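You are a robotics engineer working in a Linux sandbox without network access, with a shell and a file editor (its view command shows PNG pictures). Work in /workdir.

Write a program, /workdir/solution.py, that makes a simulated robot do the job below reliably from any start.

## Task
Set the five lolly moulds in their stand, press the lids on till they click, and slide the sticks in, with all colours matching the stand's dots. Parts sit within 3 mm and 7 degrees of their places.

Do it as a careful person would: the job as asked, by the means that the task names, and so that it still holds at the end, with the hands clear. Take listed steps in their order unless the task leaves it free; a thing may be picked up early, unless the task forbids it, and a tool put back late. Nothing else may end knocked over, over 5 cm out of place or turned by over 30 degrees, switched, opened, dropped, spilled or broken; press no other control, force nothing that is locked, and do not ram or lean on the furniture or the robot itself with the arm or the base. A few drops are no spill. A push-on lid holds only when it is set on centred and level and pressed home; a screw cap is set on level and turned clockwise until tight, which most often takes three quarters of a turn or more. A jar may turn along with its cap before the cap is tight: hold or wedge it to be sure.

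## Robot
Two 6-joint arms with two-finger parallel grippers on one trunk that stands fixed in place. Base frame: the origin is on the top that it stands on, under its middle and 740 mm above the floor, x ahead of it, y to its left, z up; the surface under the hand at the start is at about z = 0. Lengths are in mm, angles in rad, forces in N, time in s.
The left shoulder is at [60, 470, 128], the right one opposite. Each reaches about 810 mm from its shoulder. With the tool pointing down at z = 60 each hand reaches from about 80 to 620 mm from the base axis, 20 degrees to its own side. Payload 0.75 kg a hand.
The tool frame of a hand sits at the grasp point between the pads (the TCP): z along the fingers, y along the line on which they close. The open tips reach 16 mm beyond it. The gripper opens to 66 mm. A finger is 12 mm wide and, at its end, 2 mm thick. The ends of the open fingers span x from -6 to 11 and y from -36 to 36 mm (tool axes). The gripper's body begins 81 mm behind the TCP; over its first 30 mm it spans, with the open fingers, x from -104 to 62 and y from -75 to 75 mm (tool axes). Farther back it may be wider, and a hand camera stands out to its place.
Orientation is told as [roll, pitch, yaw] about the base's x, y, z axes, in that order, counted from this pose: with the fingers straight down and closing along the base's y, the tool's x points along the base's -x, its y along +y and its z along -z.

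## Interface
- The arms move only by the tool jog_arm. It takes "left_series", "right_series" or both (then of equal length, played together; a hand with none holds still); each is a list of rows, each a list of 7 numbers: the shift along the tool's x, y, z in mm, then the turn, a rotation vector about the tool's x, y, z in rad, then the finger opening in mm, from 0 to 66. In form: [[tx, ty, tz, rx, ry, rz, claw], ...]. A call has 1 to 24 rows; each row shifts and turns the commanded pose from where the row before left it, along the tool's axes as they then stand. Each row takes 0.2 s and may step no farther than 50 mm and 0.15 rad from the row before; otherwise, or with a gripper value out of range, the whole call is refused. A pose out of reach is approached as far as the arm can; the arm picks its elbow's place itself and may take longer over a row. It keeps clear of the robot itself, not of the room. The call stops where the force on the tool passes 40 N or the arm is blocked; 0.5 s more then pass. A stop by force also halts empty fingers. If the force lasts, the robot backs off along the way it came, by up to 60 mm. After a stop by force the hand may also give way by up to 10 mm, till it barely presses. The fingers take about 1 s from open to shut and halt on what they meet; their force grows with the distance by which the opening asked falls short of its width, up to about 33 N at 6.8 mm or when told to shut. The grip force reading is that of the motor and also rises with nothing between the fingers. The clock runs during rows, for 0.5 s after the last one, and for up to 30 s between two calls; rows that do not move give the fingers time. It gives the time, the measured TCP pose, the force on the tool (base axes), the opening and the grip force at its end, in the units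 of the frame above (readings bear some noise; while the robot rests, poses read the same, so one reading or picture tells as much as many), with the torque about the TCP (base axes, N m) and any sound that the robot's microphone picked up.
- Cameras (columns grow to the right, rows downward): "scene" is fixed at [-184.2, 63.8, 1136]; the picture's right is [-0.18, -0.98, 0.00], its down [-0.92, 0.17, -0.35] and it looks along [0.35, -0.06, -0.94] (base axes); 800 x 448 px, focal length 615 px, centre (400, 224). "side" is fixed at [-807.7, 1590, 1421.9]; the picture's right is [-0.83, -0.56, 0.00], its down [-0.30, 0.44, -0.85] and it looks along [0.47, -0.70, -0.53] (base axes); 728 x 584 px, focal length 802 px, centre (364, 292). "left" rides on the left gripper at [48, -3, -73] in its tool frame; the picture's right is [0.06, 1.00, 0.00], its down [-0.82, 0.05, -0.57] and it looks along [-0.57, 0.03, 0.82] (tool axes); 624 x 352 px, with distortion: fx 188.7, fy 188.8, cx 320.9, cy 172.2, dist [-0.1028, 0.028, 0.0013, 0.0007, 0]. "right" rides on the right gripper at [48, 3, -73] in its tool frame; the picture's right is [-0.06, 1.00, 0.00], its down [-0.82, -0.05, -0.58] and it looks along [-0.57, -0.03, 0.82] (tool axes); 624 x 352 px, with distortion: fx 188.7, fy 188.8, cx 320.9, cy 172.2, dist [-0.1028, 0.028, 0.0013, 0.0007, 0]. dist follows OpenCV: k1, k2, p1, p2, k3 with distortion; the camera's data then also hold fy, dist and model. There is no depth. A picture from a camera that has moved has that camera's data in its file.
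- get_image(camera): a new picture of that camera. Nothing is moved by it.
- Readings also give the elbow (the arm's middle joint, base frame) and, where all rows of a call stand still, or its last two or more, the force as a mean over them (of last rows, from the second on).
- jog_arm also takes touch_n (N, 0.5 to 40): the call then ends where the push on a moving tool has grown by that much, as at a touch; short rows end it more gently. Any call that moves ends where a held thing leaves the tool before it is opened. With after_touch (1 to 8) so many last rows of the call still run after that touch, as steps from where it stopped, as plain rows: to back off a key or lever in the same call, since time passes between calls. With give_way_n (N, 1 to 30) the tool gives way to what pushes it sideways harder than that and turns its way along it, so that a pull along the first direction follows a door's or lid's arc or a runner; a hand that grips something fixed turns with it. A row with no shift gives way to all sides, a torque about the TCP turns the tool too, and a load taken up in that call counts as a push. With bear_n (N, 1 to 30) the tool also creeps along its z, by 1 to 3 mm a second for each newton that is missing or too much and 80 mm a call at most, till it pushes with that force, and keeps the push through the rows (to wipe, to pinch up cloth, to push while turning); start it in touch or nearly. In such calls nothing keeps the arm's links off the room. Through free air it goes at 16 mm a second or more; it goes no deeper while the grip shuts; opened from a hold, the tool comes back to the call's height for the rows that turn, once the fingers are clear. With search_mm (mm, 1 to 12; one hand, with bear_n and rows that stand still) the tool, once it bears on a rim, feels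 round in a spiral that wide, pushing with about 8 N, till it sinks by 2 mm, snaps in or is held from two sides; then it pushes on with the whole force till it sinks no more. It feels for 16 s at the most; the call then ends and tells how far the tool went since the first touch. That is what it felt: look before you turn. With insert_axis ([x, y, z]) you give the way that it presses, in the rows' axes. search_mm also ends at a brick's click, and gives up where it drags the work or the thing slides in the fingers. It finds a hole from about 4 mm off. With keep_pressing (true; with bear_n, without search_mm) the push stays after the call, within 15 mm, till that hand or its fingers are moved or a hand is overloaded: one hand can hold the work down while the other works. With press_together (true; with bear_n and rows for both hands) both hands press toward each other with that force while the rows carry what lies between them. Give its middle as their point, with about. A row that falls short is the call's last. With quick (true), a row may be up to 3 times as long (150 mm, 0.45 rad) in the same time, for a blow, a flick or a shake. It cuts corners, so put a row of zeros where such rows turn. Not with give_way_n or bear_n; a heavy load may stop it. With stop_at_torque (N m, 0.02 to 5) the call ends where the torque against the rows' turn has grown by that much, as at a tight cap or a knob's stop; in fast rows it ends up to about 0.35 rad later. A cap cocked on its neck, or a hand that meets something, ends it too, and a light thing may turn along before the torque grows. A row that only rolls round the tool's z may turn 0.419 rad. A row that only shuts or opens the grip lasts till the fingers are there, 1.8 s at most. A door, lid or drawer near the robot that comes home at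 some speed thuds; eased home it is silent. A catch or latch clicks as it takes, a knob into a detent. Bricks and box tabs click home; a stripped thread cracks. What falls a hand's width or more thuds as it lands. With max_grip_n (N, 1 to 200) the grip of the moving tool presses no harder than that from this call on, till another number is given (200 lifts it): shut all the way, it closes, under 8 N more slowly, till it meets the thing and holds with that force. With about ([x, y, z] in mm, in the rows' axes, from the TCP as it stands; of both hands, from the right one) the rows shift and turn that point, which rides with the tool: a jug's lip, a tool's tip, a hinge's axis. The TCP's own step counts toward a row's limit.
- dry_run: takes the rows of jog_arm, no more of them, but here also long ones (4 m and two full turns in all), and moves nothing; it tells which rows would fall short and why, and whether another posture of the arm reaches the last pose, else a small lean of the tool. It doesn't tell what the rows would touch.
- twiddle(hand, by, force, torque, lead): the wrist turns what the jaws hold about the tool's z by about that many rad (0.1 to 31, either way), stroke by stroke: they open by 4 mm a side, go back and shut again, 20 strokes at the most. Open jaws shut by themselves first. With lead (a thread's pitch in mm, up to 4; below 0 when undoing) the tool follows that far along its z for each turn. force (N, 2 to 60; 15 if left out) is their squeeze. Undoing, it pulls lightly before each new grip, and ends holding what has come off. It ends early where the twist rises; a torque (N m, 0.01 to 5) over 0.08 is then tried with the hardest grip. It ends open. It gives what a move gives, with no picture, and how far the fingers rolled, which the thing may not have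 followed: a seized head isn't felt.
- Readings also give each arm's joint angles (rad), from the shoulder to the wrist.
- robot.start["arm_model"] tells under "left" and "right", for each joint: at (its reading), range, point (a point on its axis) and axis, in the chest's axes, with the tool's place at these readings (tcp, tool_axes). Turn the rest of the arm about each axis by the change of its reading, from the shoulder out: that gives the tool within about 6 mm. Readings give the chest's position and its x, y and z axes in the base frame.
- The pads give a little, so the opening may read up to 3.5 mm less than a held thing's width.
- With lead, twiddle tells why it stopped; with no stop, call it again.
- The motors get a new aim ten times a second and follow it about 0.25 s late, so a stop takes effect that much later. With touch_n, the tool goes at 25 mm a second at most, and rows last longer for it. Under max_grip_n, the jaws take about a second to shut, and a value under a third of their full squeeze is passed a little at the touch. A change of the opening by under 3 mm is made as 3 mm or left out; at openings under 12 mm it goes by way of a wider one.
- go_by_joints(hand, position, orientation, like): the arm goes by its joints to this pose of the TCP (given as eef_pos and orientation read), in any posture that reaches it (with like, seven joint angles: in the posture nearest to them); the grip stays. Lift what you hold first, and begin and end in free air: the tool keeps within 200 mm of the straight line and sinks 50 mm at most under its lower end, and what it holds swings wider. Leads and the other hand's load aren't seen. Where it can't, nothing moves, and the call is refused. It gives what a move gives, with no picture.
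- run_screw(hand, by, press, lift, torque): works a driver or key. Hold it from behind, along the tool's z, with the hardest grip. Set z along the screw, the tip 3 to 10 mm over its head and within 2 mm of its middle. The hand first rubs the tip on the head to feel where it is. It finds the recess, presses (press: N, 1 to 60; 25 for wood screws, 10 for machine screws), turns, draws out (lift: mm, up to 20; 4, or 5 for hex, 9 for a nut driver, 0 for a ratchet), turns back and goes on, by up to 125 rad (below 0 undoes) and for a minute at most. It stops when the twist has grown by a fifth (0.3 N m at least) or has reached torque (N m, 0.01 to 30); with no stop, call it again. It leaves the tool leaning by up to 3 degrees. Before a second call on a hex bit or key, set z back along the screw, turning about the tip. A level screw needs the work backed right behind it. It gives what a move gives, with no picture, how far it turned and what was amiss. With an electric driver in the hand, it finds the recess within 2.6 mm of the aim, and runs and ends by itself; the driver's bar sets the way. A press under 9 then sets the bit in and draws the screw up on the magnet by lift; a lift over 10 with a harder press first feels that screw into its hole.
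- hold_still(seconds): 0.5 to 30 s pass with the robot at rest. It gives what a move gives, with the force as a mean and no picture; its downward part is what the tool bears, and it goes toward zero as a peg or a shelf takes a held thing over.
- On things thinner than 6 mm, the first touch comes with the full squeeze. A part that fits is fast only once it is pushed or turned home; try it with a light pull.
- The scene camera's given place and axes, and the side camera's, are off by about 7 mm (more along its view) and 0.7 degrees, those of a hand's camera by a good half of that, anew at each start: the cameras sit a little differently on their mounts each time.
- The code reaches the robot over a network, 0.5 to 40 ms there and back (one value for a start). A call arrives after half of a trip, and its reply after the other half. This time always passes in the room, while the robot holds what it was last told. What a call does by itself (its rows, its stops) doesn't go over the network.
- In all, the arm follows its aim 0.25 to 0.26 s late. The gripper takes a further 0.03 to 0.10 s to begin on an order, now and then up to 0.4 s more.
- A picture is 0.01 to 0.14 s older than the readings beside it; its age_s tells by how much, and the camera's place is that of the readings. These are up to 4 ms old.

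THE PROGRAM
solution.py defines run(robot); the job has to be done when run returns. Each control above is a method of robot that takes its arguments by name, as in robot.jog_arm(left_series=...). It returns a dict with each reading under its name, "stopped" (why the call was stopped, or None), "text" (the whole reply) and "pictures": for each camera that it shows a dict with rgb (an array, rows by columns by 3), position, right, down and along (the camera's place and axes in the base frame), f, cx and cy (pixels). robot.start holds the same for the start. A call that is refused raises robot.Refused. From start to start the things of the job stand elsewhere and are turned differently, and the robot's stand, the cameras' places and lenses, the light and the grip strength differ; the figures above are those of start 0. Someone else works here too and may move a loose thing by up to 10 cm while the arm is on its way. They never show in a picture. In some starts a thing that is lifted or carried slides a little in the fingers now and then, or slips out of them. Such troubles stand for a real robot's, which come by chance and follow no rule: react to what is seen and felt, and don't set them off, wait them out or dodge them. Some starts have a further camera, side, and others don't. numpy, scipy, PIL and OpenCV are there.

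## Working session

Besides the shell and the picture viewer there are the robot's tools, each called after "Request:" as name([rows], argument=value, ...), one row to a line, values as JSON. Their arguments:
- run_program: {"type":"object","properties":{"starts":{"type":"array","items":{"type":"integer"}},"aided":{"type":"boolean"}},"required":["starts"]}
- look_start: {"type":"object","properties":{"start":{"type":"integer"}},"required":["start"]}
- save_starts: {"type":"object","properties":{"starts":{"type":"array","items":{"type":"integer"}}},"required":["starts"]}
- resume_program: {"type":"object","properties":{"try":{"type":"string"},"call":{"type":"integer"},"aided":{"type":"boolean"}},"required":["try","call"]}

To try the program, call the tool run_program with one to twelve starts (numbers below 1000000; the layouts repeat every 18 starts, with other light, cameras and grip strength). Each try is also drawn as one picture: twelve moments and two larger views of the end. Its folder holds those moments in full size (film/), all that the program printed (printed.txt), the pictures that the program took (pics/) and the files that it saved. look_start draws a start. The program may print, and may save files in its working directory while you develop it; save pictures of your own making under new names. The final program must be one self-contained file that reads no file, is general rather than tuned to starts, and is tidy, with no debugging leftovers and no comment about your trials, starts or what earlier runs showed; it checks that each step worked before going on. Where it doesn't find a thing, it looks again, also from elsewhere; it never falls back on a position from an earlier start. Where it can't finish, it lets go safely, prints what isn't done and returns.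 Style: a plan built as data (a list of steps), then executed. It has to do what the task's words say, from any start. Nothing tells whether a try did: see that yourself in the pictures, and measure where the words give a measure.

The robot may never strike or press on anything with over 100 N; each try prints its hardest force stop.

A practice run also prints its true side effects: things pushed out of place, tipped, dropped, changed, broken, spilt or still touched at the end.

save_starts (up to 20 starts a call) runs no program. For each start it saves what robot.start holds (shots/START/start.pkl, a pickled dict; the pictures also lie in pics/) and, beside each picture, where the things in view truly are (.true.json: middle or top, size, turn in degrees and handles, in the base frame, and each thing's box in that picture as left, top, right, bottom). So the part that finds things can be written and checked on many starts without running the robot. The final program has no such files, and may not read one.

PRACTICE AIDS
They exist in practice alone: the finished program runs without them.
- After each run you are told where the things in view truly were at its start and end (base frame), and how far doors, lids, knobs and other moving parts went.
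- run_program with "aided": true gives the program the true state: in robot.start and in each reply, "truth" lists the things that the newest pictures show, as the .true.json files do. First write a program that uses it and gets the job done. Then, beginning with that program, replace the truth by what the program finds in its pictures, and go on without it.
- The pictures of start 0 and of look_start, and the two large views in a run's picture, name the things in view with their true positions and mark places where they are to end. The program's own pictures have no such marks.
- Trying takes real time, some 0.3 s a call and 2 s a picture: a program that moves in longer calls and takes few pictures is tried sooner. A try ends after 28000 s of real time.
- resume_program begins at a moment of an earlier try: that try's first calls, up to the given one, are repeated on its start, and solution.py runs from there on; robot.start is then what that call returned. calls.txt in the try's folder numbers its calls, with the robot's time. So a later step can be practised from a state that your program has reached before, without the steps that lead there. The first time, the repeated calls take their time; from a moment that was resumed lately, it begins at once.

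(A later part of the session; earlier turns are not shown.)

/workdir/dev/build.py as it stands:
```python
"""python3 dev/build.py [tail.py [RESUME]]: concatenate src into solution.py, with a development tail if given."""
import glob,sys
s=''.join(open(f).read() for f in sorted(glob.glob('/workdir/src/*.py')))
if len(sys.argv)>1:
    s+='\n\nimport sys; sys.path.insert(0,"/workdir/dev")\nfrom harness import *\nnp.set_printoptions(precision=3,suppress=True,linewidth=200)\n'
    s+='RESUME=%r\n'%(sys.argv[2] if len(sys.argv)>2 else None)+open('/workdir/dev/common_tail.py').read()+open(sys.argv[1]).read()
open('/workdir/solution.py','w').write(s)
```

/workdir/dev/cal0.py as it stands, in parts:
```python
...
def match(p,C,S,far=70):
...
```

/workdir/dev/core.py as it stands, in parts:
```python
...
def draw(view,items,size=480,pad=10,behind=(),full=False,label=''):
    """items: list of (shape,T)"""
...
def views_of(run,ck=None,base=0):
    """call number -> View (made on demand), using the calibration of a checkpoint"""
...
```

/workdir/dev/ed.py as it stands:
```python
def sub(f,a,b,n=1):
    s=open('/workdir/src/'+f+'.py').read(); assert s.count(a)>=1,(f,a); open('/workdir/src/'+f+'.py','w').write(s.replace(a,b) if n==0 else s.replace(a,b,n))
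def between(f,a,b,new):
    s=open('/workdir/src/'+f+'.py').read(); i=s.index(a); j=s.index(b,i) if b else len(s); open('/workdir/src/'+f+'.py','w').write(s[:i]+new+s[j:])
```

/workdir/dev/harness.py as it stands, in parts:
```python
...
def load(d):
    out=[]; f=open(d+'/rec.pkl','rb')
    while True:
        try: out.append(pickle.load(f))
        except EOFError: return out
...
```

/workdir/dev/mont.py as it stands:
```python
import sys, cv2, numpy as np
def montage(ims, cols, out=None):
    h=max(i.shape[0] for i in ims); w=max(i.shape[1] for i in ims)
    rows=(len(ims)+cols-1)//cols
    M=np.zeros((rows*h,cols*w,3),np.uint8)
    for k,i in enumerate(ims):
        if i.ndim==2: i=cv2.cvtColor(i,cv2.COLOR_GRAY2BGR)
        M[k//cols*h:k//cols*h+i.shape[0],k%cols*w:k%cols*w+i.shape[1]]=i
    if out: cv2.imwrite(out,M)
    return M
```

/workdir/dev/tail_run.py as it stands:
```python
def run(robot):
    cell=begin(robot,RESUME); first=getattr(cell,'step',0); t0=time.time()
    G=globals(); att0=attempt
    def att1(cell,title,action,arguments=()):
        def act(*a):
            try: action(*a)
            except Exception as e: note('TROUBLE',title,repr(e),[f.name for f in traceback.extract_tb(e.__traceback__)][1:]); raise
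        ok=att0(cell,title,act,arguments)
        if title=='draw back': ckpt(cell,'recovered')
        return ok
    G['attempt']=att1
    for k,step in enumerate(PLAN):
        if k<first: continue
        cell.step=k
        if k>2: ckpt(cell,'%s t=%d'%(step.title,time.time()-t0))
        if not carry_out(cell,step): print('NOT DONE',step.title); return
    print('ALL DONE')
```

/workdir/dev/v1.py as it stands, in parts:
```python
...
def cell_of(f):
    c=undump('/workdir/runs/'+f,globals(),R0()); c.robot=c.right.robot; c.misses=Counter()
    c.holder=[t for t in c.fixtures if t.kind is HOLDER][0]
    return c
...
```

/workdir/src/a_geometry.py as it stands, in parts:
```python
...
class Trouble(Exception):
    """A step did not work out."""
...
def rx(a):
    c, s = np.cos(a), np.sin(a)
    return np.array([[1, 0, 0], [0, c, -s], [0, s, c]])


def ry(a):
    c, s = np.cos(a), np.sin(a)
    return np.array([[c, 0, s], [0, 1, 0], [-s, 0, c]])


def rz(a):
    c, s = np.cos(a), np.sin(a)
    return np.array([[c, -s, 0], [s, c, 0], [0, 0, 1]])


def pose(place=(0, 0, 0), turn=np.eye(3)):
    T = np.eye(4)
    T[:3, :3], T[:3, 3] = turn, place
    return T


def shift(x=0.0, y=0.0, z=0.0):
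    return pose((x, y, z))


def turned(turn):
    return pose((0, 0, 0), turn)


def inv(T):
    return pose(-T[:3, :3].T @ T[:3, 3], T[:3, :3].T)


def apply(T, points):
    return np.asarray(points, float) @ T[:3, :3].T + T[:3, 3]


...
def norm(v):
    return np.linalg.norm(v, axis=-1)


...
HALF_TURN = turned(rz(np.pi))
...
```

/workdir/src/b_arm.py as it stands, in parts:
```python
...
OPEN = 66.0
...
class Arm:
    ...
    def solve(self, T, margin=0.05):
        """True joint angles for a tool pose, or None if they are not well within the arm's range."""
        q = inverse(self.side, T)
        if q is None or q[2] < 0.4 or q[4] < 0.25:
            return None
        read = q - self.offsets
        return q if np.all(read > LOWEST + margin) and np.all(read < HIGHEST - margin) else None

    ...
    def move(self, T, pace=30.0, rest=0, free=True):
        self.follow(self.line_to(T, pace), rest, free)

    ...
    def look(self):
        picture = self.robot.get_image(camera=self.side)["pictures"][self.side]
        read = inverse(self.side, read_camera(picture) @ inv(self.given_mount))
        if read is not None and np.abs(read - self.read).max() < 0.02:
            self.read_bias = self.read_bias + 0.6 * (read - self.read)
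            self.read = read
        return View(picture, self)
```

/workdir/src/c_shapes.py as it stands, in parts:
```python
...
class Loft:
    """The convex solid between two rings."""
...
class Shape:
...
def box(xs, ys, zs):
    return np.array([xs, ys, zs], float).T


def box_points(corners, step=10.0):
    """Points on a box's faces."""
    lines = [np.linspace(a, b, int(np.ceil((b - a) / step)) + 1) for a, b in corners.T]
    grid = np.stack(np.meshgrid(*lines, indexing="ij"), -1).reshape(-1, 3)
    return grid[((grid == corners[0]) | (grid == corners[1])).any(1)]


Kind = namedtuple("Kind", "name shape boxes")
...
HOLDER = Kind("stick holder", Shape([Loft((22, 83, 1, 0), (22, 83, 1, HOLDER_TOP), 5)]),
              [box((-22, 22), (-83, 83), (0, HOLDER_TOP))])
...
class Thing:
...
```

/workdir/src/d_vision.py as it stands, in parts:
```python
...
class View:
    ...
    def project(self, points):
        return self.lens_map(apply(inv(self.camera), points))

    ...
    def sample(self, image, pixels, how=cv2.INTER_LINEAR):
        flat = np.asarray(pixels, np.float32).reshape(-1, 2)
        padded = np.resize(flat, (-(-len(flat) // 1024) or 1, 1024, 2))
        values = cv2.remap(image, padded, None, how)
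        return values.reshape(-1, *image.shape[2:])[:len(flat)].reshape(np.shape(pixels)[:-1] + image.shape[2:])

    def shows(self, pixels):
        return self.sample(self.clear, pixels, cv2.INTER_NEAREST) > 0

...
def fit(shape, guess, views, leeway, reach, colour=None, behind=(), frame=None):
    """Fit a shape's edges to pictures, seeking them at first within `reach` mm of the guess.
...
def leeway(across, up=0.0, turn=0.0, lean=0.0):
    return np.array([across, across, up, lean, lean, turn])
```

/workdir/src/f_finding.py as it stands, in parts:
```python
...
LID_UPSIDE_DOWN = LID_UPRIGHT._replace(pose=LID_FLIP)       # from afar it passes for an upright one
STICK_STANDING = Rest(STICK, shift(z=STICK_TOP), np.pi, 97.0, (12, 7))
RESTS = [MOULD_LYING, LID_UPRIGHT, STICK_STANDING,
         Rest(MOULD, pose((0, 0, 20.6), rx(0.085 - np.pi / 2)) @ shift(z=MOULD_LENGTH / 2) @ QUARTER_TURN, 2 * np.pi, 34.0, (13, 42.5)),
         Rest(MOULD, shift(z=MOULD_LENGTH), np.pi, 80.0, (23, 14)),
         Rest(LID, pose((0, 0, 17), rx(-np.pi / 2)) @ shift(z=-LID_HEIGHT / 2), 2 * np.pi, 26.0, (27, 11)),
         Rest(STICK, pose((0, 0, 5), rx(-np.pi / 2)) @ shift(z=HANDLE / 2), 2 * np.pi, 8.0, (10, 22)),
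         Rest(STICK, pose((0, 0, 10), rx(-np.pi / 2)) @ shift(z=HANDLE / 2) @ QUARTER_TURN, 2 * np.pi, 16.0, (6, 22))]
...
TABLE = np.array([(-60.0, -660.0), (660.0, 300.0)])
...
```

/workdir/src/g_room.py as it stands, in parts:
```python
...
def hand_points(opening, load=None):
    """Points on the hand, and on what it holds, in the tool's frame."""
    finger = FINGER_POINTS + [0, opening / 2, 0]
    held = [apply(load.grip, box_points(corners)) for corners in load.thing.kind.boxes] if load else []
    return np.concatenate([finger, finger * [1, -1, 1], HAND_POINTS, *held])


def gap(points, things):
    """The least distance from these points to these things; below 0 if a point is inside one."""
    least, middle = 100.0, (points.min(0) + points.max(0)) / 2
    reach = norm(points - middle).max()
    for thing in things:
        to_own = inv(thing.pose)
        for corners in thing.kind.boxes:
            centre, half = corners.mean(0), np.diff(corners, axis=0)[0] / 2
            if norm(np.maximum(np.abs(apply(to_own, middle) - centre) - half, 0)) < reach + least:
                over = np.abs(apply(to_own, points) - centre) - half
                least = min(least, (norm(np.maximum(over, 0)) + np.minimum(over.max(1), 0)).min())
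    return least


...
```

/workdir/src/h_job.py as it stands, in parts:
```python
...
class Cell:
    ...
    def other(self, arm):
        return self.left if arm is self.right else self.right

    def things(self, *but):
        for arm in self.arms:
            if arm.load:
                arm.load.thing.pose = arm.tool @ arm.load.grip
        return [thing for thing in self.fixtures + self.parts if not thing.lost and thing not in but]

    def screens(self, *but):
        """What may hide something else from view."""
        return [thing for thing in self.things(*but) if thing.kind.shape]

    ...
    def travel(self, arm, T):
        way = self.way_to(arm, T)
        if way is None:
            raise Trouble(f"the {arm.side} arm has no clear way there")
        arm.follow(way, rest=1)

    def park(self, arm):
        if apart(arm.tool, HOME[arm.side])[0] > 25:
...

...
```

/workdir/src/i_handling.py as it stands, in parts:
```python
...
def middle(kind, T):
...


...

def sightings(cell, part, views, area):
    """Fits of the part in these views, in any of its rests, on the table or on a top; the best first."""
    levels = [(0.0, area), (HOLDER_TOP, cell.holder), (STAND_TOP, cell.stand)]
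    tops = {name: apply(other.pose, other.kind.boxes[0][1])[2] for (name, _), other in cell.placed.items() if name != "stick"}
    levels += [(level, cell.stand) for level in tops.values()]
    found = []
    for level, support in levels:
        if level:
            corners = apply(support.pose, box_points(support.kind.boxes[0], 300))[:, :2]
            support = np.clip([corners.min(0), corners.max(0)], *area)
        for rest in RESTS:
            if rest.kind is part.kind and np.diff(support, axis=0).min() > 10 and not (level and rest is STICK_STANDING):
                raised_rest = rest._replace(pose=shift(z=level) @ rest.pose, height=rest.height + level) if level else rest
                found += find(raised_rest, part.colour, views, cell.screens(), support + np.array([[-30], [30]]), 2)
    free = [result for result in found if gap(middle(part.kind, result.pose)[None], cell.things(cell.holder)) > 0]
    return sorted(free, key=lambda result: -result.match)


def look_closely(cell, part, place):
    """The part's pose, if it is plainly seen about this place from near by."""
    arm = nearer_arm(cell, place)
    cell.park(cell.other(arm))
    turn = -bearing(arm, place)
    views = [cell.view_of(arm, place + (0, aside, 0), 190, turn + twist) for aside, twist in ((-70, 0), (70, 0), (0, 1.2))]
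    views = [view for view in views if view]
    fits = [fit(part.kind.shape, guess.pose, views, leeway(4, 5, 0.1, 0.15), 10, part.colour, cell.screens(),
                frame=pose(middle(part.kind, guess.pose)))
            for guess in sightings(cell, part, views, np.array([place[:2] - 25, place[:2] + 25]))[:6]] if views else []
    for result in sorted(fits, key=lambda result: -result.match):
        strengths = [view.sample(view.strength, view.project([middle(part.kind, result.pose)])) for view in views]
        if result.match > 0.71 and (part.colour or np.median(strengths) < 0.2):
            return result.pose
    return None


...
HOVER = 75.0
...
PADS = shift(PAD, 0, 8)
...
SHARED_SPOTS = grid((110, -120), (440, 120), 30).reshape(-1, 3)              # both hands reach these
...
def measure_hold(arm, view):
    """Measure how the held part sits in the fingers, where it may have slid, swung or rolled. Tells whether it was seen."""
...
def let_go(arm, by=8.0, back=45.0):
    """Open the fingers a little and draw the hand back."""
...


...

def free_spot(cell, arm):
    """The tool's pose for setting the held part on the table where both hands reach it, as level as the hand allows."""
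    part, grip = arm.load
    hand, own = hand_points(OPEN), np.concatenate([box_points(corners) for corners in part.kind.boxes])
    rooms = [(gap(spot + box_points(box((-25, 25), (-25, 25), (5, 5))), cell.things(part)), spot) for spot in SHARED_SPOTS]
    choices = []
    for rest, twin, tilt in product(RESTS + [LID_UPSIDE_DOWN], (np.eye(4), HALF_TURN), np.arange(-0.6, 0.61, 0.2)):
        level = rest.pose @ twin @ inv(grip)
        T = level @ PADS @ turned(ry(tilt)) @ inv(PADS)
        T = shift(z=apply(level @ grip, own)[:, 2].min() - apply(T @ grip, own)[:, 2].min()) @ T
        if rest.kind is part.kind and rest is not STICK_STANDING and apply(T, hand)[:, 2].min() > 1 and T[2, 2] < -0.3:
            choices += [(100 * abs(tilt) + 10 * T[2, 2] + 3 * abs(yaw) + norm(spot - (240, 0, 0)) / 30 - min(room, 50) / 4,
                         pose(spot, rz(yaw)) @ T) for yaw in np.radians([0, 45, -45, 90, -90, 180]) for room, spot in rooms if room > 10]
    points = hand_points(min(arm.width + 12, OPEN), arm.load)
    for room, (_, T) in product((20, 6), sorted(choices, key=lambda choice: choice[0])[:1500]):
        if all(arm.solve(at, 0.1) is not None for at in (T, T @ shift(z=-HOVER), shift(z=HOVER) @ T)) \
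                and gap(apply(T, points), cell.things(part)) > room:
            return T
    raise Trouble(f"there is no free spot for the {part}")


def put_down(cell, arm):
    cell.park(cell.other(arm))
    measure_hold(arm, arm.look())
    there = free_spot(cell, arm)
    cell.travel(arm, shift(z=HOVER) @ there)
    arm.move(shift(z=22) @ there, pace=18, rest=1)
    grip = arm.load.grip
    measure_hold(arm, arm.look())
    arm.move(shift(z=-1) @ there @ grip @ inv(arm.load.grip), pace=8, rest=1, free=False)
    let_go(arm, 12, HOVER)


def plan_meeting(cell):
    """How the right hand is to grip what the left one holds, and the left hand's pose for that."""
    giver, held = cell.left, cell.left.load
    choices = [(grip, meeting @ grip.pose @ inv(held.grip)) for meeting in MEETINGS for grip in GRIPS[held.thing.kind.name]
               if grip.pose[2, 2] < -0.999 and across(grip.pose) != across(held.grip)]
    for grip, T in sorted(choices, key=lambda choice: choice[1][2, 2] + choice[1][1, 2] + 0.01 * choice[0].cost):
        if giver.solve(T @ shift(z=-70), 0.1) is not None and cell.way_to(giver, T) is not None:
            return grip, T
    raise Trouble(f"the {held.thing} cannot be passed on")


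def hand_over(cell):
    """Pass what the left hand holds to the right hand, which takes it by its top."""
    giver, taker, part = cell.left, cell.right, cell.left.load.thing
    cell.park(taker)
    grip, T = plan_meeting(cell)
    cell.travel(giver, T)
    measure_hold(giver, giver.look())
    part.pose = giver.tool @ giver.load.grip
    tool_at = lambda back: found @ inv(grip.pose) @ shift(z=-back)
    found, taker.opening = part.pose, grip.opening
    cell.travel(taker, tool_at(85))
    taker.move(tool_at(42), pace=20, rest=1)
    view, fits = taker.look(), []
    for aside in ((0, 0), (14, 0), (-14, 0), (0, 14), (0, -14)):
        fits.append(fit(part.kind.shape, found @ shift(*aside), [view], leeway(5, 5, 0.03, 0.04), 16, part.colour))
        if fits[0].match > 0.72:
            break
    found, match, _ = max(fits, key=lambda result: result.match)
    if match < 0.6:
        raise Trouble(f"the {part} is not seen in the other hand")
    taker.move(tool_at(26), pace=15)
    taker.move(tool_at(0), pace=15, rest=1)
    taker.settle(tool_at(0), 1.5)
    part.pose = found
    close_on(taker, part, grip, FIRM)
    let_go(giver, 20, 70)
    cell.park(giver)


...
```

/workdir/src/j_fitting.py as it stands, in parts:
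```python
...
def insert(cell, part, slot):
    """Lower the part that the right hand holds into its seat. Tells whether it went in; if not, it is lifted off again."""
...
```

```bash
cd /workdir; cat /tmp/cov.txt; grep -v "fit measure_hold\|locate_stand\|settle" runs/023_start19/log.txt | cut -c1-170 | head -120
```

```text
018_start2 stick ['NO[74. 57.] gap 24 [-0. -1.]', 'ok', 'ok', 'ok', 'ok', 'ok']
018_start2 stick ['ok', 'ok', 'NO[143. -94.] gap 20 [ 0.5 -0.8]', 'ok', 'ok', 'ok']
018_start10 stick ['ok', 'ok', 'ok', 'ok', 'ok', 'NO[  97. -134.] gap 11 [1.  0.2]']
018_start10 stick ['ok', 'ok', 'ok', 'ok', 'ok', 'ok']
018_start11 stick ['ok', 'ok', 'NO[-69. -92.] gap 16 [-0.3  1. ]', 'ok', 'ok', 'ok']
018_start11 stick ['NO[ -71. -125.] gap 18 [-0.3  1. ]', 'ok', 'ok', 'ok', 'ok', 'ok']
018_start12 stick ['NO[ 112. -170.] gap 25 [ 1.  -0.3]', 'NO[  26. -211.] gap 29 [-0.2  1. ]', 'ok', 'NO[81. 37.] gap 31 [ 0.3 -1. ]', 'ok', 'NO[  69. -131.] gap 18 [-0.2 -1. ]']
018_start12 stick ['NO[  98. -159.] gap 28 [0.9 0.4]', 'ok', 'ok', 'ok', 'NO[ 116. -186.] gap 20 [-0.4  0.9]', 'ok']
018_start13 stick ['NO[ 75. -59.] gap 25 [ 0.2 -1. ]', 'NO[  45. -168.] gap 33 [-0.6  0.8]', 'ok', 'ok', 'ok', 'ok']
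018_start13 stick ['ok', 'ok', 'ok', 'ok', 'ok', 'ok']
018_start14 stick ['NO[ 72. -87.] gap 20 [-0.4  0.9]', 'ok', 'ok', 'ok', 'NO[  79. -175.] gap 31 [-0.2  1. ]', 'ok']
018_start14 stick ['ok', 'ok', 'ok', 'ok', 'ok', 'ok']
018_start15 stick ['ok', 'ok', 'ok', 'NO[56. 68.] gap 6 [-0. -1.]', 'ok', 'ok']
018_start15 stick ['ok', 'ok', 'ok', 'ok', 'ok', 'ok']
018_start16 stick ['ok', 'ok', 'ok', 'ok', 'ok', 'ok']
018_start16 stick ['NO[  29. -174.] gap 16 [1.  0.1]', 'ok', 'ok', 'ok', 'ok', 'ok']
456 == ckpt slide stick 1 in t=0
460 fit locate red m 1.00 n 65 [0.1 -0.2 -0.2 | -0.3 0.0 0.0] at [ 438.  -525.2  108.8]
462 fit locate red m 1.00 n 76 [-0.7 -0.1 1.2 | 0.1 -0.1 -0.7] at [ 437.2 -525.4  110. ]
464 grip right 0 {'max_grip_n': 18.0} -> 10.1 15.8 None
467 DROP red stick right at [ 440. -525.  217.]
469 TROUBLE slide stick 1 in Trouble('the held thing left the fingers') ['slide_stick', 'place', '<genexpr>', 'insert', 'travel', 'fol1', 'grip1', 'grip', 'send']
471 grip right 30 {} -> 30.0 0.0 None
476 == ckpt recovered
491 fit look_closely red m 0.92 n 207 [0.0 0.0 -0.1 | -0.1 -0.1 0.2] at [ 438.1 -525.5  108.1]
495 fit locate red m 1.00 n 63 [-0.6 -0.5 0.9 | -0.0 0.0 -1.4] at [ 437.5 -526.   109. ]
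497 fit locate red m 1.00 n 81 [-0.1 0.7 0.2 | 0.4 -0.0 2.5] at [ 437.3 -525.4  109.2]
499 grip right 0 {'max_grip_n': 18.0} -> 10.1 17.4 None
503 fit locate_seated red m 0.68 n 154 [-0.1 0.4 0.3 | -0.0 0.0 -0.2] at [ 300.5 -114.5   94.7]
513 grip right 18.1 {} -> 18.0 0.1 None
517 fit locate_seated red m 0.51 n 62 [-0.5 -0.0 -0.2 | 0.2 0.1 -0.1] at [ 301.4 -114.1  148.6]
520 fit locate_seated red m 0.92 n 64 [0.5 0.2 0.2 | -0.1 0.0 -0.2] at [ 301.2 -114.3  148.1]
520 == ckpt slide stick 2 in t=55
524 fit locate orange m 1.00 n 60 [-0.7 -0.8 0.8 | -0.0 -0.1 -1.5] at [ 440.  -424.   109.8]
526 fit locate orange m 1.00 n 82 [-0.4 -0.2 0.0 | 0.5 -0.2 3.4] at [ 439.5 -424.4  109.8]
529 grip right 0 {'max_grip_n': 18.0} -> 10.1 18.9 None
532 DROP orange stick right at [ 404. -259.  202.]
533 SOUND heard: thud
534 TROUBLE slide stick 2 in Trouble('the held thing left the fingers') ['slide_stick', 'place', '<genexpr>', 'insert', 'travel', 'fol1', 'grip1', 'grip', 'send']
536 grip right 30 {} -> 30.0 0.0 None
541 == ckpt recovered
556 fit look_closely orange m 0.92 n 99 [0.4 -2.4 0.5 | 2.6 -1.0 -2.4] at [ 422.3 -475.6   12.3]
556 TROUBLE slide stick 2 in Trouble('there is no way to grip the orange stick') ['slide_stick', 'place', 'fetch', 'pick', 'choose_grip']
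562 == ckpt recovered
562 TROUBLE slide stick 2 in Trouble('there is no way to grip the orange stick') ['slide_stick', 'place', 'fetch', 'pick', 'choose_grip']
566 == ckpt recovered
566 TROUBLE slide stick 2 in Trouble('there is no way to grip the orange stick') ['slide_stick', 'place', 'fetch', 'pick', 'choose_grip']
570 == ckpt recovered
570 NOTDONE slide stick 2 in
570 == ckpt slide stick 3 in t=99
574 fit locate yellow m 1.00 n 64 [-2.2 -1.5 0.4 | 0.3 0.0 2.6] at [ 434.7 -560.8  109.4]
576 fit locate yellow m 1.00 n 76 [-0.7 0.2 1.2 | -0.1 -0.2 -2.8] at [ 433.9 -560.5  110.6]
578 grip right 0 {'max_grip_n': 18.0} -> 10.1 18.7 None
581 DROP yellow stick right at [ 436. -560.  217.]
583 TROUBLE slide stick 3 in Trouble('the held thing left the fingers') ['slide_stick', 'place', '<genexpr>', 'insert', 'travel', 'fol1', 'grip1', 'grip', 'send']
585 grip right 30 {} -> 30.0 0.1 None
590 == ckpt recovered
605 fit look_closely yellow m 1.00 n 183 [-0.0 -0.0 -0.1 | -0.3 0.2 -0.1] at [ 435.6 -560.6  107.6]
609 fit locate yellow m 1.00 n 61 [-0.1 -0.5 0.7 | -0.0 -0.1 -2.1] at [ 435.5 -561.1  108.3]
611 fit locate yellow m 1.00 n 80 [-0.1 0.2 0.6 | 0.7 -0.2 2.9] at [ 435.4 -561.2  108.9]
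613 grip right 0 {'max_grip_n': 18.0} -> 10.1 18.5 None
617 fit locate_seated yellow m 0.79 n 154 [1.3 -0.3 0.4 | 0.0 0.0 0.5] at [ 300.8 -215.2   94.5]
625 grip right 18.1 {} -> 18.0 0.1 None
629 fit locate_seated yellow m 0.41 n 72 [-0.3 -1.1 0.1 | 0.0 0.0 -0.4] at [ 301.1 -216.6  148.6]
632 fit locate_seated yellow m 0.76 n 60 [0.4 -0.8 -0.2 | -0.1 -0.3 0.1] at [ 301.5 -216.   148.4]
632 == ckpt slide stick 4 in t=151
636 fit locate green m 1.00 n 64 [-2.6 -1.2 0.8 | 0.4 0.2 0.7] at [ 436.3 -492.5  109.8]
638 fit locate green m 1.00 n 81 [0.2 0.1 -0.3 | 0.4 -0.1 0.4] at [ 436.4 -492.6  109.4]
641 grip right 0 {'max_grip_n': 18.0} -> 10.1 18.7 None
644 DROP green stick right at [ 421. -401.  236.]
645 SOUND heard: thud
646 TROUBLE slide stick 4 in Trouble('the held thing left the fingers') ['slide_stick', 'place', '<genexpr>', 'insert', 'travel', 'fol1', 'grip1', 'grip', 'send']
648 grip right 30 {} -> 30.2 0.0 None
653 == ckpt recovered
668 fit look_closely green m 0.87 n 498 [0.0 0.0 -0.1 | -0.3 -0.5 -0.0] at [ 361.5 -454.2    5.5]
668 fit look_closely green m 0.45 n 326 [0.3 -0.8 -2.0 | 0.8 -0.4 -0.8] at [ 347.9 -399.4  106.6]
668 fit look_closely green m 0.69 n 260 [0.1 0.0 -1.7 | 3.1 -0.6 0.1] at [ 356.4 -409.7    3.8]
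673 fit locate green m 0.87 n 186 [-0.2 0.0 -0.3 | -0.1 -0.0 -0.1] at [ 361.3 -454.2    5.3]
675 fit locate green m 0.81 n 157 [-0.2 0.6 0.7 | 0.4 0.0 -0.2] at [ 361.  -453.6    5.8]
678 grip right 0 {'max_grip_n': 10.0} -> 20.4 8.2 None
687 grip right 32.4 {} -> 32.4 0.1 None
694 fit locate green m 0.61 n 181 [-0.7 2.0 -0.4 | 0.1 -0.0 0.5] at [227.4  23.6   3.8]
696 fit locate green m 0.57 n 181 [0.0 -0.4 -0.4 | 0.2 0.0 0.1] at [227.4  23.2   3.5]
696 TROUBLE slide stick 4 in Trouble('the green stick is not where it was') ['slide_stick', 'place', 'fetch', 'pick', 'locate']
703 == ckpt recovered
718 fit look_closely green m 0.86 n 507 [-0.1 -0.1 0.4 | 0.7 1.4 0.1] at [226.9  23.6   6.5]
723 fit locate green m 0.87 n 184 [-0.1 0.3 0.9 | 0.3 0.1 0.1] at [226.8  23.9   7.5]
725 fit locate green m 0.86 n 181 [0.3 -0.1 0.3 | 0.2 -0.0 -0.0] at [227.1  23.8   7.9]
729 grip left 0 {'max_grip_n': 10.0} -> 20.4 8.2 None
739 fit hand_over green m 0.58 n 114 [-4.4 2.2 5.9 | 0.3 1.5 1.5] at [254.9  40.7 170.4]
739 fit hand_over green m 0.46 n 125 [-0.4 0.8 -3.7 | 3.9 -1.6 0.7] at [252.7  60.2 164.6]
739 fit hand_over green m 0.25 n 83 [5.4 2.0 1.1 | -0.2 0.0 -0.7] at [260.1  38.8 167.1]
739 fit hand_over green m 0.69 n 96 [-1.6 -11.9 -1.1 | -3.3 -2.8 -1.7] at [257.9  45.7 165.5]
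739 fit hand_over green m 0.16 n 122 [-0.1 3.0 0.2 | 1.2 0.3 0.0] at [264.3  51.  175.8]
744 grip right 0 {'max_grip_n': 18.0} -> 10.3 17.9 None
745 grip left 40.4 {} -> 40.6 0.0 None
751 fit locate_seated green m 0.85 n 154 [0.4 -0.0 -0.3 | 0.0 0.1 -0.6] at [ 301.5 -266.    93.8]
761 grip right 18.1 {} -> 18.0 0.0 None
765 fit locate_seated green m 0.58 n 62 [-0.2 0.5 0.0 | -0.2 0.0 0.9] at [ 301.5 -265.5  148.9]
768 fit locate_seated green m 0.81 n 61 [0.3 1.2 0.1 | -0.0 -0.3 0.1] at [ 301.5 -265.1  148.7]
768 == ckpt slide stick 5 in t=283
772 fit locate blue m 1.00 n 64 [-3.7 -1.6 0.7 | 0.2 0.1 0.1] at [ 436.  -458.9  109.7]
774 fit locate blue m 1.00 n 80 [-0.3 0.3 0.3 | 0.6 -0.1 2.1] at [ 435.7 -458.8  110. ]
776 grip right 0 {'max_grip_n': 18.0} -> 10.1 18.7 None
778 DROP blue stick right at [ 436. -459.  165.]
780 TROUBLE slide stick 5 in Trouble('the held thing left the fingers') ['slide_stick', 'place', '<genexpr>', 'insert', 'travel', 'fol1', 'grip1', 'grip', 'send']
782 grip right 30 {} -> 30.2 0.0 None
787 == ckpt recovered
802 fit look_closely blue m 0.99 n 210 [-0.0 -0.0 -0.0 | -0.0 0.1 0.2] at [ 435.7 -459.2  108. ]
806 fit locate blue m 1.00 n 66 [-0.3 -0.0 0.6 | 0.6 0.0 1.5] at [ 435.4 -459.4  108.6]
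808 fit locate blue m 1.00 n 77 [-0.8 -0.3 2.0 | -0.3 -0.3 -2.0] at [ 434.5 -459.5  110.5]
811 grip right 0 {'max_grip_n': 18.0} -> 10.1 16.3 None
815 fit locate_seated blue m 0.80 n 154 [1.1 -0.6 0.3 | 0.0 0.1 -0.6] at [ 300.7 -315.7   95.3]
822 grip right 18.1 {} -> 18.0 0.2 None
826 fit locate_seated blue m 0.68 n 62 [-0.3 0.3 -0.2 | -0.4 0.1 0.2] at [ 301.2 -315.7  149. ]
826 == ckpt draw the hands clear t=321
```

```bash
cd /workdir; cat > dev/str1.py <<'EOF'
exec(open('/workdir/dev/core.py').read())
import re
for run in sys.argv[1:]:
    cell,V=views_of(run); d=glob.glob('/workdir/runs/'+run+'*')[0]; out={}
    for l in open(d+'/log.txt'):
        m=re.match(r'(\d+) fit locate (\w+) m ([\d.]+) n (\d+) .* at \[(.*)\]',l)
        if m and m[2]!='None' and int(m[1]) in V:
            v=V[int(m[1])]; p=np.array(m[5].split(),float); stick=p[2]>100
            pts=p+[[0,0,-5]] if stick else p+np.array([(10*np.cos(a),10*np.sin(a),10) for a in range(6)])
            out.setdefault(m[2],[]).append(np.median(v.sample(v.strength,v.project(pts))))
            if stick:
                h=[t for t in cell.fixtures if t.kind is HOLDER][0]; q=apply(h.pose,[(x,y,64) for x in(-15,15) for y in (-50,0,50)]); u=v.project(q); ok=v.shows(u)
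                if ok.any(): out.setdefault('wood',[]).append(-np.median(v.sample(v.strength,u)[ok]))
    print(run,{k:'%.2f/%.2f'%(min(x),np.median(x)) for k,x in out.items()})
    del V,cell
EOF
timeout 500 python3 dev/str1.py 022_start23 021_start19 020_start17 021_start33 021_start21 020_start29 020_start33 020_start22
```

```text
022_start23 {'red': '0.02/0.61', 'orange': '0.45/0.66', 'yellow': '0.72/0.73', 'green': '0.27/0.44', 'blue': '0.50/0.59', 'wood': '-0.48/-0.42'}
021_start19 {'red': '0.56/0.67', 'orange': '0.70/0.77', 'yellow': '0.74/0.78', 'green': '0.39/0.47', 'blue': '0.60/0.64', 'wood': '-0.45/-0.44'}
020_start17 {'red': '0.45/0.53', 'orange': '0.67/0.68', 'yellow': '0.73/0.76', 'green': '0.42/0.44', 'blue': '0.65/0.65', 'wood': '-0.43/-0.40'}
021_start33 {'red': '0.64/0.67', 'orange': '0.69/0.74', 'yellow': '0.78/0.79', 'green': '0.40/0.46', 'blue': '0.44/0.54', 'wood': '-0.44/-0.43'}
021_start21 {'red': '0.69/0.71', 'orange': '0.59/0.70', 'yellow': '0.72/0.75', 'green': '0.30/0.43', 'blue': '0.58/0.63', 'wood': '-0.45/-0.43'}
020_start29 {'red': '0.60/0.67', 'orange': '0.46/0.53', 'yellow': '0.58/0.62', 'green': '0.38/0.39', 'blue': '0.59/0.60', 'wood': '-0.43/-0.41'}
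020_start33 {'red': '0.64/0.64', 'orange': '0.68/0.70', 'yellow': '0.58/0.68', 'green': '0.39/0.40'}
020_start22 {'red': '0.50/0.58', 'orange': '0.67/0.71'}
```

```bash
cd /workdir; cat > dev/se1.py <<'EOF'
exec(open('/workdir/dev/v1.py').read().split("if __name__")[0])
def case(run,ck,base=0,ck0=None):
    c=cell_of('%s/ck/%d.pkl'%(run,ck)); _,V=views_of(run,'%s/ck/%d.pkl'%(run,ck),base)
    p=[p for p in c.parts if p.lost][0]; ns=[n for n in V if n>ck]
    return c,p,V,ns
if __name__=='__main__':
  c,p,V,ns=case('023_start19',541,456); print(p,ns[:6]); last=middle(p.kind,p.pose)[:2]; vs=[V[n] for n in ns[:2]]
  S=sightings(c,p,vs,np.clip([last-200,last+200],*TABLE))
  for s in S: print('%.2f %d'%(s.match,s.count),middle(p.kind,s.pose).round())
  montage([draw(v,[(p.kind.shape,s.pose) for s in S],size=400,full=True,behind=c.screens()) for v in vs],2,'/tmp/a.png')
EOF
timeout 500 python3 dev/se1.py
```

```text
orange stick [544, 547, 550, 553, 556, 574]
0.99 31 [ 427. -431.    6.]
0.88 62 [ 421. -438.   11.]
0.86 371 [ 401. -180.    6.]
0.54 232 [ 377. -229.    9.]
```

View /tmp/a.png

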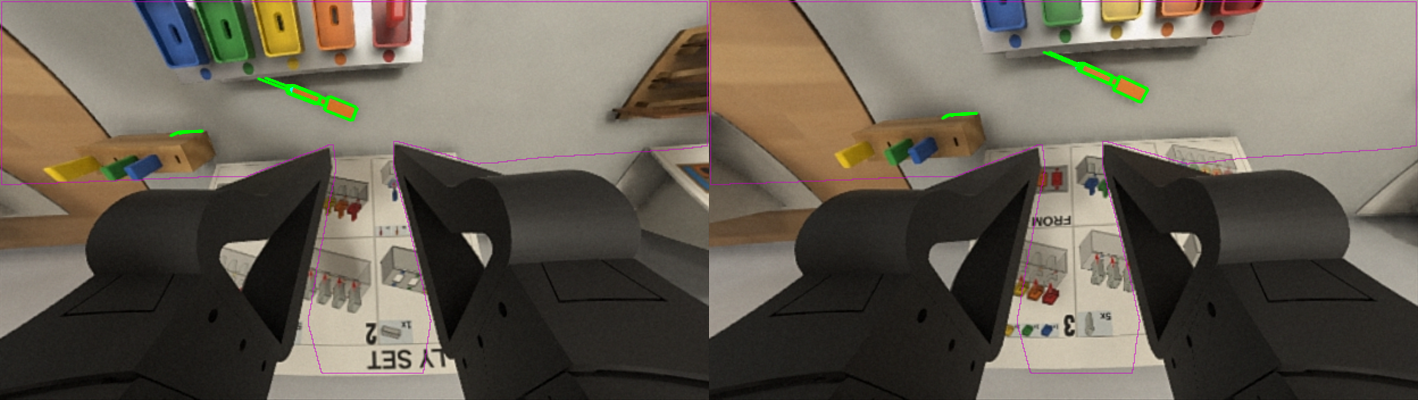

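```bash
cd /workdir; python3 - <<'EOF'
exec(open('/workdir/dev/ed.py').read())
sub('i_handling','''def sightings(cell, part, views, area):''','''def possible(cell, part, fits):
    """Those fits in which the part is not inside something else, the best attested first."""
    points = box_points(part.kind.boxes[0])
    return sorted((result for result in fits if gap(apply(result.pose, points), cell.things()) > -6),
                  key=lambda result: -result.match * result.count / (result.count + 40))


def sightings(cell, part, views, area):''')
sub('i_handling','''    free = [result for result in found if gap(middle(part.kind, result.pose)[None], cell.things(cell.holder)) > 0]
    return sorted(free, key=lambda result: -result.match)
''','''    return possible(cell, part, found)
''')
sub('i_handling','''    for result in sorted(fits, key=lambda result: -result.match):
        strengths''','''    for result in possible(cell, part, fits):
        strengths''')
sub('i_handling','''on the table or on a top; the best first."""''','''on the table or on a top."""''')
between('i_handling','def free_spot','def plan_meeting','''def free_spot(cell, arm):
    """Where to set the held part so that both hands reach it: the tool's pose, as level as the hand allows, and the part's at rest."""
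    part, grip = arm.load
    hand, own = hand_points(OPEN), np.concatenate([box_points(corners) for corners in part.kind.boxes])
    rooms = [(gap(spot + box_points(box((-25, 25), (-25, 25), (5, 5))), cell.things(part)), spot) for spot in SHARED_SPOTS]
    choices = []
    for rest, twin, tilt in product(RESTS + [LID_UPSIDE_DOWN], (np.eye(4), HALF_TURN), np.arange(-0.6, 0.61, 0.2)):
        resting = rest.pose @ twin
        T = resting @ inv(grip) @ PADS @ turned(ry(tilt)) @ inv(PADS)
        T = shift(z=apply(resting, own)[:, 2].min() - apply(T @ grip, own)[:, 2].min()) @ T
        if rest.kind is part.kind and rest is not STICK_STANDING and apply(T, hand)[:, 2].min() > 1 and T[2, 2] < -0.3:
            choices += [(100 * abs(tilt) + 10 * T[2, 2] + 3 * abs(yaw) + norm(spot - (240, 0, 0)) / 30 - min(room, 50) / 4,
                         pose(spot, rz(yaw)) @ [T, resting])
                        for yaw in np.radians([0, 45, -45, 90, -90, 180]) for room, spot in rooms if room > 10]
    points = hand_points(min(arm.width + 12, OPEN), arm.load)
    for room, (_, (T, resting)) in product((20, 6), sorted(choices, key=lambda choice: choice[0])[:1500]):
        if all(arm.solve(at, 0.1) is not None for at in (T, T @ shift(z=-HOVER), shift(z=HOVER) @ T)) \\
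                and gap(apply(T, points), cell.things(part)) > room:
            return T, resting
    raise Trouble(f"there is no free spot for the {part}")


def put_down(cell, arm):
    cell.park(cell.other(arm))
    measure_hold(arm, arm.look())
    there, resting = free_spot(cell, arm)
    cell.travel(arm, shift(z=HOVER) @ there)
    arm.move(shift(z=22) @ there, pace=18, rest=1)
    part, grip = arm.load
    measure_hold(arm, arm.look())
    arm.move(shift(z=-1) @ there @ grip @ inv(arm.load.grip), pace=8, rest=1, free=False)
    let_go(arm, 12, HOVER)
    part.pose = resting


''')
EOF
timeout 500 python3 dev/se1.py; grep -n "locate green" runs/023_start19/log.txt | head -8; ls runs/023_start19/fits | grep -E "^0(694|696|739|683|685|681)"
```

```text
orange stick [544, 547, 550, 553, 556, 574]
0.86 371 [ 401. -180.    6.]
0.54 232 [ 377. -229.    9.]
66:636 fit locate green m 1.00 n 64 [-2.6 -1.2 0.8 | 0.4 0.2 0.7] at [ 436.3 -492.5  109.8]
67:638 fit locate green m 1.00 n 81 [0.2 0.1 -0.3 | 0.4 -0.1 0.4] at [ 436.4 -492.6  109.4]
78:673 fit locate green m 0.87 n 186 [-0.2 0.0 -0.3 | -0.1 -0.0 -0.1] at [ 361.3 -454.2    5.3]
79:675 fit locate green m 0.81 n 157 [-0.2 0.6 0.7 | 0.4 0.0 -0.2] at [ 361.  -453.6    5.8]
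85:694 fit locate green m 0.61 n 181 [-0.7 2.0 -0.4 | 0.1 -0.0 0.5] at [227.4  23.6   3.8]
86:696 fit locate green m 0.57 n 181 [0.0 -0.4 -0.4 | 0.2 0.0 0.1] at [227.4  23.2   3.5]
90:723 fit locate green m 0.87 n 184 [-0.1 0.3 0.9 | 0.3 0.1 0.1] at [226.8  23.9   7.5]
91:725 fit locate green m 0.86 n 181 [0.3 -0.1 0.3 | 0.2 -0.0 -0.0] at [227.1  23.8   7.9]
0685_036_measure_hold.jpg
0694_037_locate.jpg
0696_038_locate.jpg
0739_043_hand_over.jpg
0739_044_hand_over.jpg
0739_045_hand_over.jpg
0739_046_hand_over.jpg
0739_047_hand_over.jpg
```

```bash
cd /workdir; awk '$1>=678 && $1<=745' runs/023_start19/log.txt | grep measure_hold | cut -c1-140 | head -30; cat > dev/fm.py <<'EOF'
import sys,glob,cv2
sys.path.insert(0,'/workdir/dev')
from mont import montage
run=glob.glob('/workdir/runs/'+sys.argv[1]+'*')[0]; ims=[]
for a in sys.argv[2:]:
    n,_,k=a.partition(':'); fs=sorted(glob.glob(run+'/fits/%04d_*'%int(n))); ims+=[cv2.imread(f) for f in (fs[:int(k)] if k else fs)]
montage(ims,min(len(ims),6),'/tmp/a.png')
EOF
python3 dev/fm.py 023_start19 673 675 694 696 723 725 739
```

```text
680 fit measure_hold green m 0.92 n 109 [1.0 -0.7 -3.5 | 0.2 4.7 0.4] at [ 359.4 -451.1   82.1]
685 fit measure_hold green m 0.92 n 109 [-0.2 -0.0 0.3 | 0.1 0.2 -0.0] at [226.6  20.8  25. ]
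735 fit measure_hold green m 0.87 n 159 [0.2 -0.5 -0.3 | 0.0 -0.1 0.5] at [257.7  47.4 167.8]
```

View /tmp/a.png

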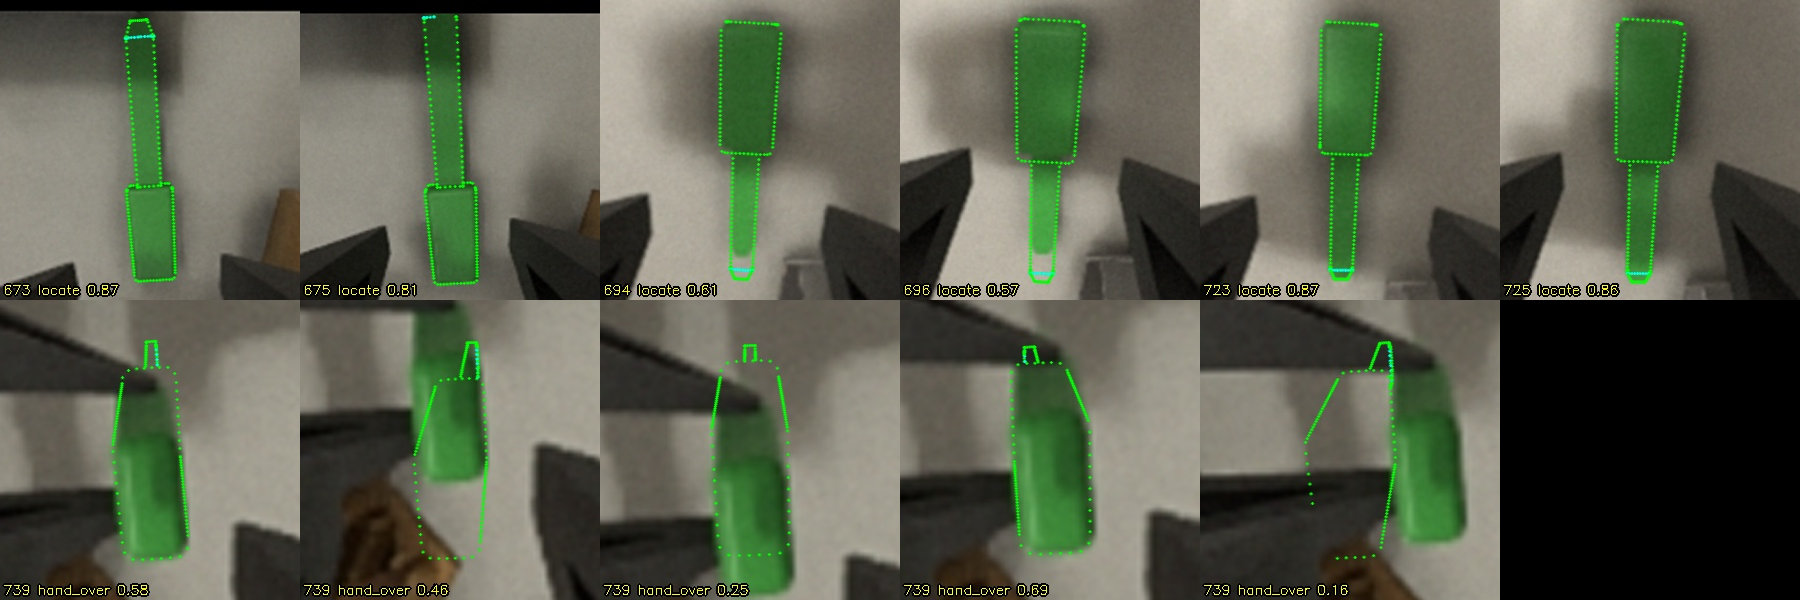

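```bash
cd /workdir; python3 - <<'EOF'
exec(open('/workdir/dev/ed.py').read())
sub('g_room','''DRUMS = ''','''FINGER = Kind("finger", Shape([Loft((27, 12, 1, -55), (7.5, 1.3, 1, 0))]), [])     # its origin is the middle of its tip
DRUMS = ''')
sub('g_room','''def gap(points''','''def fingers(arm):
    return [Thing(FINGER, arm.tool @ pose((2, s * (arm.width / 2 + 1.3), 16), rx(s * 0.195))) for s in (1, -1)]


def gap(points''')
sub('i_handling','''        fits.append(fit(part.kind.shape, found @ shift(*aside), [view], leeway(5, 5, 0.03, 0.04), 16, part.colour))
''','''        guess = found @ shift(*aside)
        screens = [Thing(FINGER, guess @ inv(found) @ finger.pose) for finger in fingers(giver)]
        fits.append(fit(part.kind.shape, guess, [view], leeway(5, 5, 0.03, 0.04), 16, part.colour, screens))
''')
EOF
grep -h "fit hand_over" runs/02[01]*/log.txt | awk '{k=FILENAME $1; print}' | cut -c1-100 | head -50
```

```text
118 fit hand_over None m 0.86 n 180 [2.0 2.2 -0.6 | -0.7 0.2 0.4] at [261.4  49.3 168. ]
159 fit hand_over None m 0.83 n 182 [1.9 2.3 -0.6 | -0.3 0.8 0.2] at [257.9  48.7 163.4]
203 fit hand_over None m 0.88 n 175 [2.1 2.9 -0.3 | -0.5 -0.3 0.0] at [261.6  48.1 161.2]
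247 fit hand_over None m 0.80 n 182 [1.7 2.7 -0.6 | -1.0 0.9 0.5] at [259.9  48.7 161.8]
287 fit hand_over None m 0.81 n 177 [1.0 2.6 -1.0 | 0.1 0.6 0.4] at [262.   48.8 161.2]
136 fit hand_over None m 0.85 n 183 [-2.0 -3.3 -2.1 | -0.8 -0.1 -3.8] at [264.3  -1.7 172.2]
446 fit hand_over None m 0.41 n 181 [-6.5 0.5 4.0 | -1.6 1.5 2.1] at [254.6  34.3 149.1]
557 fit hand_over None m 0.82 n 187 [-0.6 -5.3 -3.2 | 2.5 0.5 -0.8] at [264.9  46.9 161. ]
597 fit hand_over None m 0.82 n 180 [-1.0 -5.3 -2.2 | 0.3 -0.2 -0.4] at [266.9  47.8 168. ]
696 fit hand_over None m 0.84 n 178 [-2.0 -3.5 -2.6 | 0.0 -0.2 0.2] at [266.2  47.7 165.9]
740 fit hand_over None m 0.85 n 181 [-2.0 -2.4 -2.2 | -0.5 0.2 -0.9] at [263.4  -3.4 180. ]
138 fit hand_over None m 0.87 n 185 [-3.0 -4.3 -6.3 | 0.8 -0.0 -0.6] at [271.2  47.4 167.1]
187 fit hand_over None m 0.88 n 187 [-1.8 -4.8 -6.6 | 0.5 0.0 -0.5] at [270.1  50.3 157.9]
231 fit hand_over None m 0.86 n 184 [-3.7 -6.1 -6.3 | 0.7 0.5 -0.5] at [269.2  49.7 165.9]
273 fit hand_over None m 0.87 n 182 [-3.3 -5.5 -6.4 | 0.3 0.1 -0.8] at [272.2  51.6 160.7]
318 fit hand_over None m 0.90 n 183 [-3.1 -5.3 -6.3 | 0.6 -0.4 -0.1] at [270.5  50.2 163.1]
139 fit hand_over None m 0.87 n 173 [-1.9 -3.0 -1.3 | 1.3 0.3 -0.5] at [262.8  45.8 167.6]
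202 fit hand_over None m 0.87 n 172 [-1.6 -2.8 -0.6 | 0.4 0.6 -0.3] at [263.9  48.2 167.6]
251 fit hand_over None m 0.88 n 178 [-1.5 -3.1 -0.9 | -0.0 0.5 -0.4] at [262.4  48.3 167.5]
295 fit hand_over None m 0.88 n 170 [-1.7 -3.1 -1.6 | 0.7 -0.2 -0.0] at [265.6  48.5 166.6]
334 fit hand_over None m 0.86 n 177 [-2.5 -2.9 -1.3 | 1.3 1.6 -0.7] at [265.3  48.2 166.7]
119 fit hand_over None m 0.89 n 171 [0.1 -0.8 -0.7 | 0.2 0.3 -1.9] at [262.   48.3 162.4]
159 fit hand_over None m 0.89 n 168 [-1.0 -1.5 -0.7 | -0.7 0.1 -0.6] at [263.1  48.  164.8]
199 fit hand_over None m 0.86 n 166 [-0.5 -1.4 -2.1 | 0.5 -1.4 0.0] at [263.3  47.8 162.1]
239 fit hand_over None m 0.86 n 164 [-1.8 -1.5 -2.3 | -0.5 -1.4 0.1] at [264.1  48.2 163.3]
280 fit hand_over None m 0.84 n 163 [-2.0 -1.1 -1.5 | -0.3 -0.9 -0.1] at [264.3  47.6 165.6]
139 fit hand_over None m 0.81 n 185 [-0.7 -0.7 0.2 | -0.6 1.1 -0.0] at [263.2  47.3 167.2]
179 fit hand_over None m 0.82 n 176 [-0.5 -1.0 -0.2 | -0.7 0.5 -0.2] at [266.1  48.1 165.1]
222 fit hand_over None m 0.81 n 165 [0.6 0.3 -1.2 | -0.1 -1.1 0.6] at [260.8  49.4 164.7]
263 fit hand_over None m 0.82 n 172 [-0.7 -0.5 -0.3 | 0.5 0.2 0.5] at [262.3  48.3 162.7]
302 fit hand_over None m 0.82 n 179 [0.4 -1.0 0.1 | 0.5 0.3 0.3] at [263.9  50.7 167.2]
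181 fit hand_over None m 0.89 n 172 [-1.6 -3.0 -1.6 | 2.1 0.8 0.1] at [263.3  47.  168.1]
236 fit hand_over None m 0.91 n 176 [-1.3 -3.4 -0.8 | -0.1 0.4 -0.1] at [265.2  48.4 171.4]
281 fit hand_over None m 0.90 n 167 [-1.2 -3.1 -1.8 | 0.6 -1.1 -0.3] at [265.6  47.  165.2]
320 fit hand_over None m 0.85 n 165 [-1.1 -3.3 -2.3 | -0.4 -1.4 -0.0] at [266.5  47.6 163.9]
361 fit hand_over None m 0.85 n 173 [-2.3 -3.1 -1.9 | 0.0 1.0 0.1] at [267.2  45.6 166.9]
534 fit hand_over blue m 0.90 n 179 [0.6 3.4 -1.4 | -0.5 1.4 -0.1] at [277.4  54.8 154.2]
```

```bash
cd /workdir; python3 dev/build.py dev/tail_run.py; python3 -m py_compile solution.py && echo ok; rm -rf runs/00* runs/01[0-6]*/pics runs/01[0-6]*/rec.pkl 2>/dev/null; ls runs | wc -l; du -sh runs
```

```text
ok
32
3.9G	runs
```

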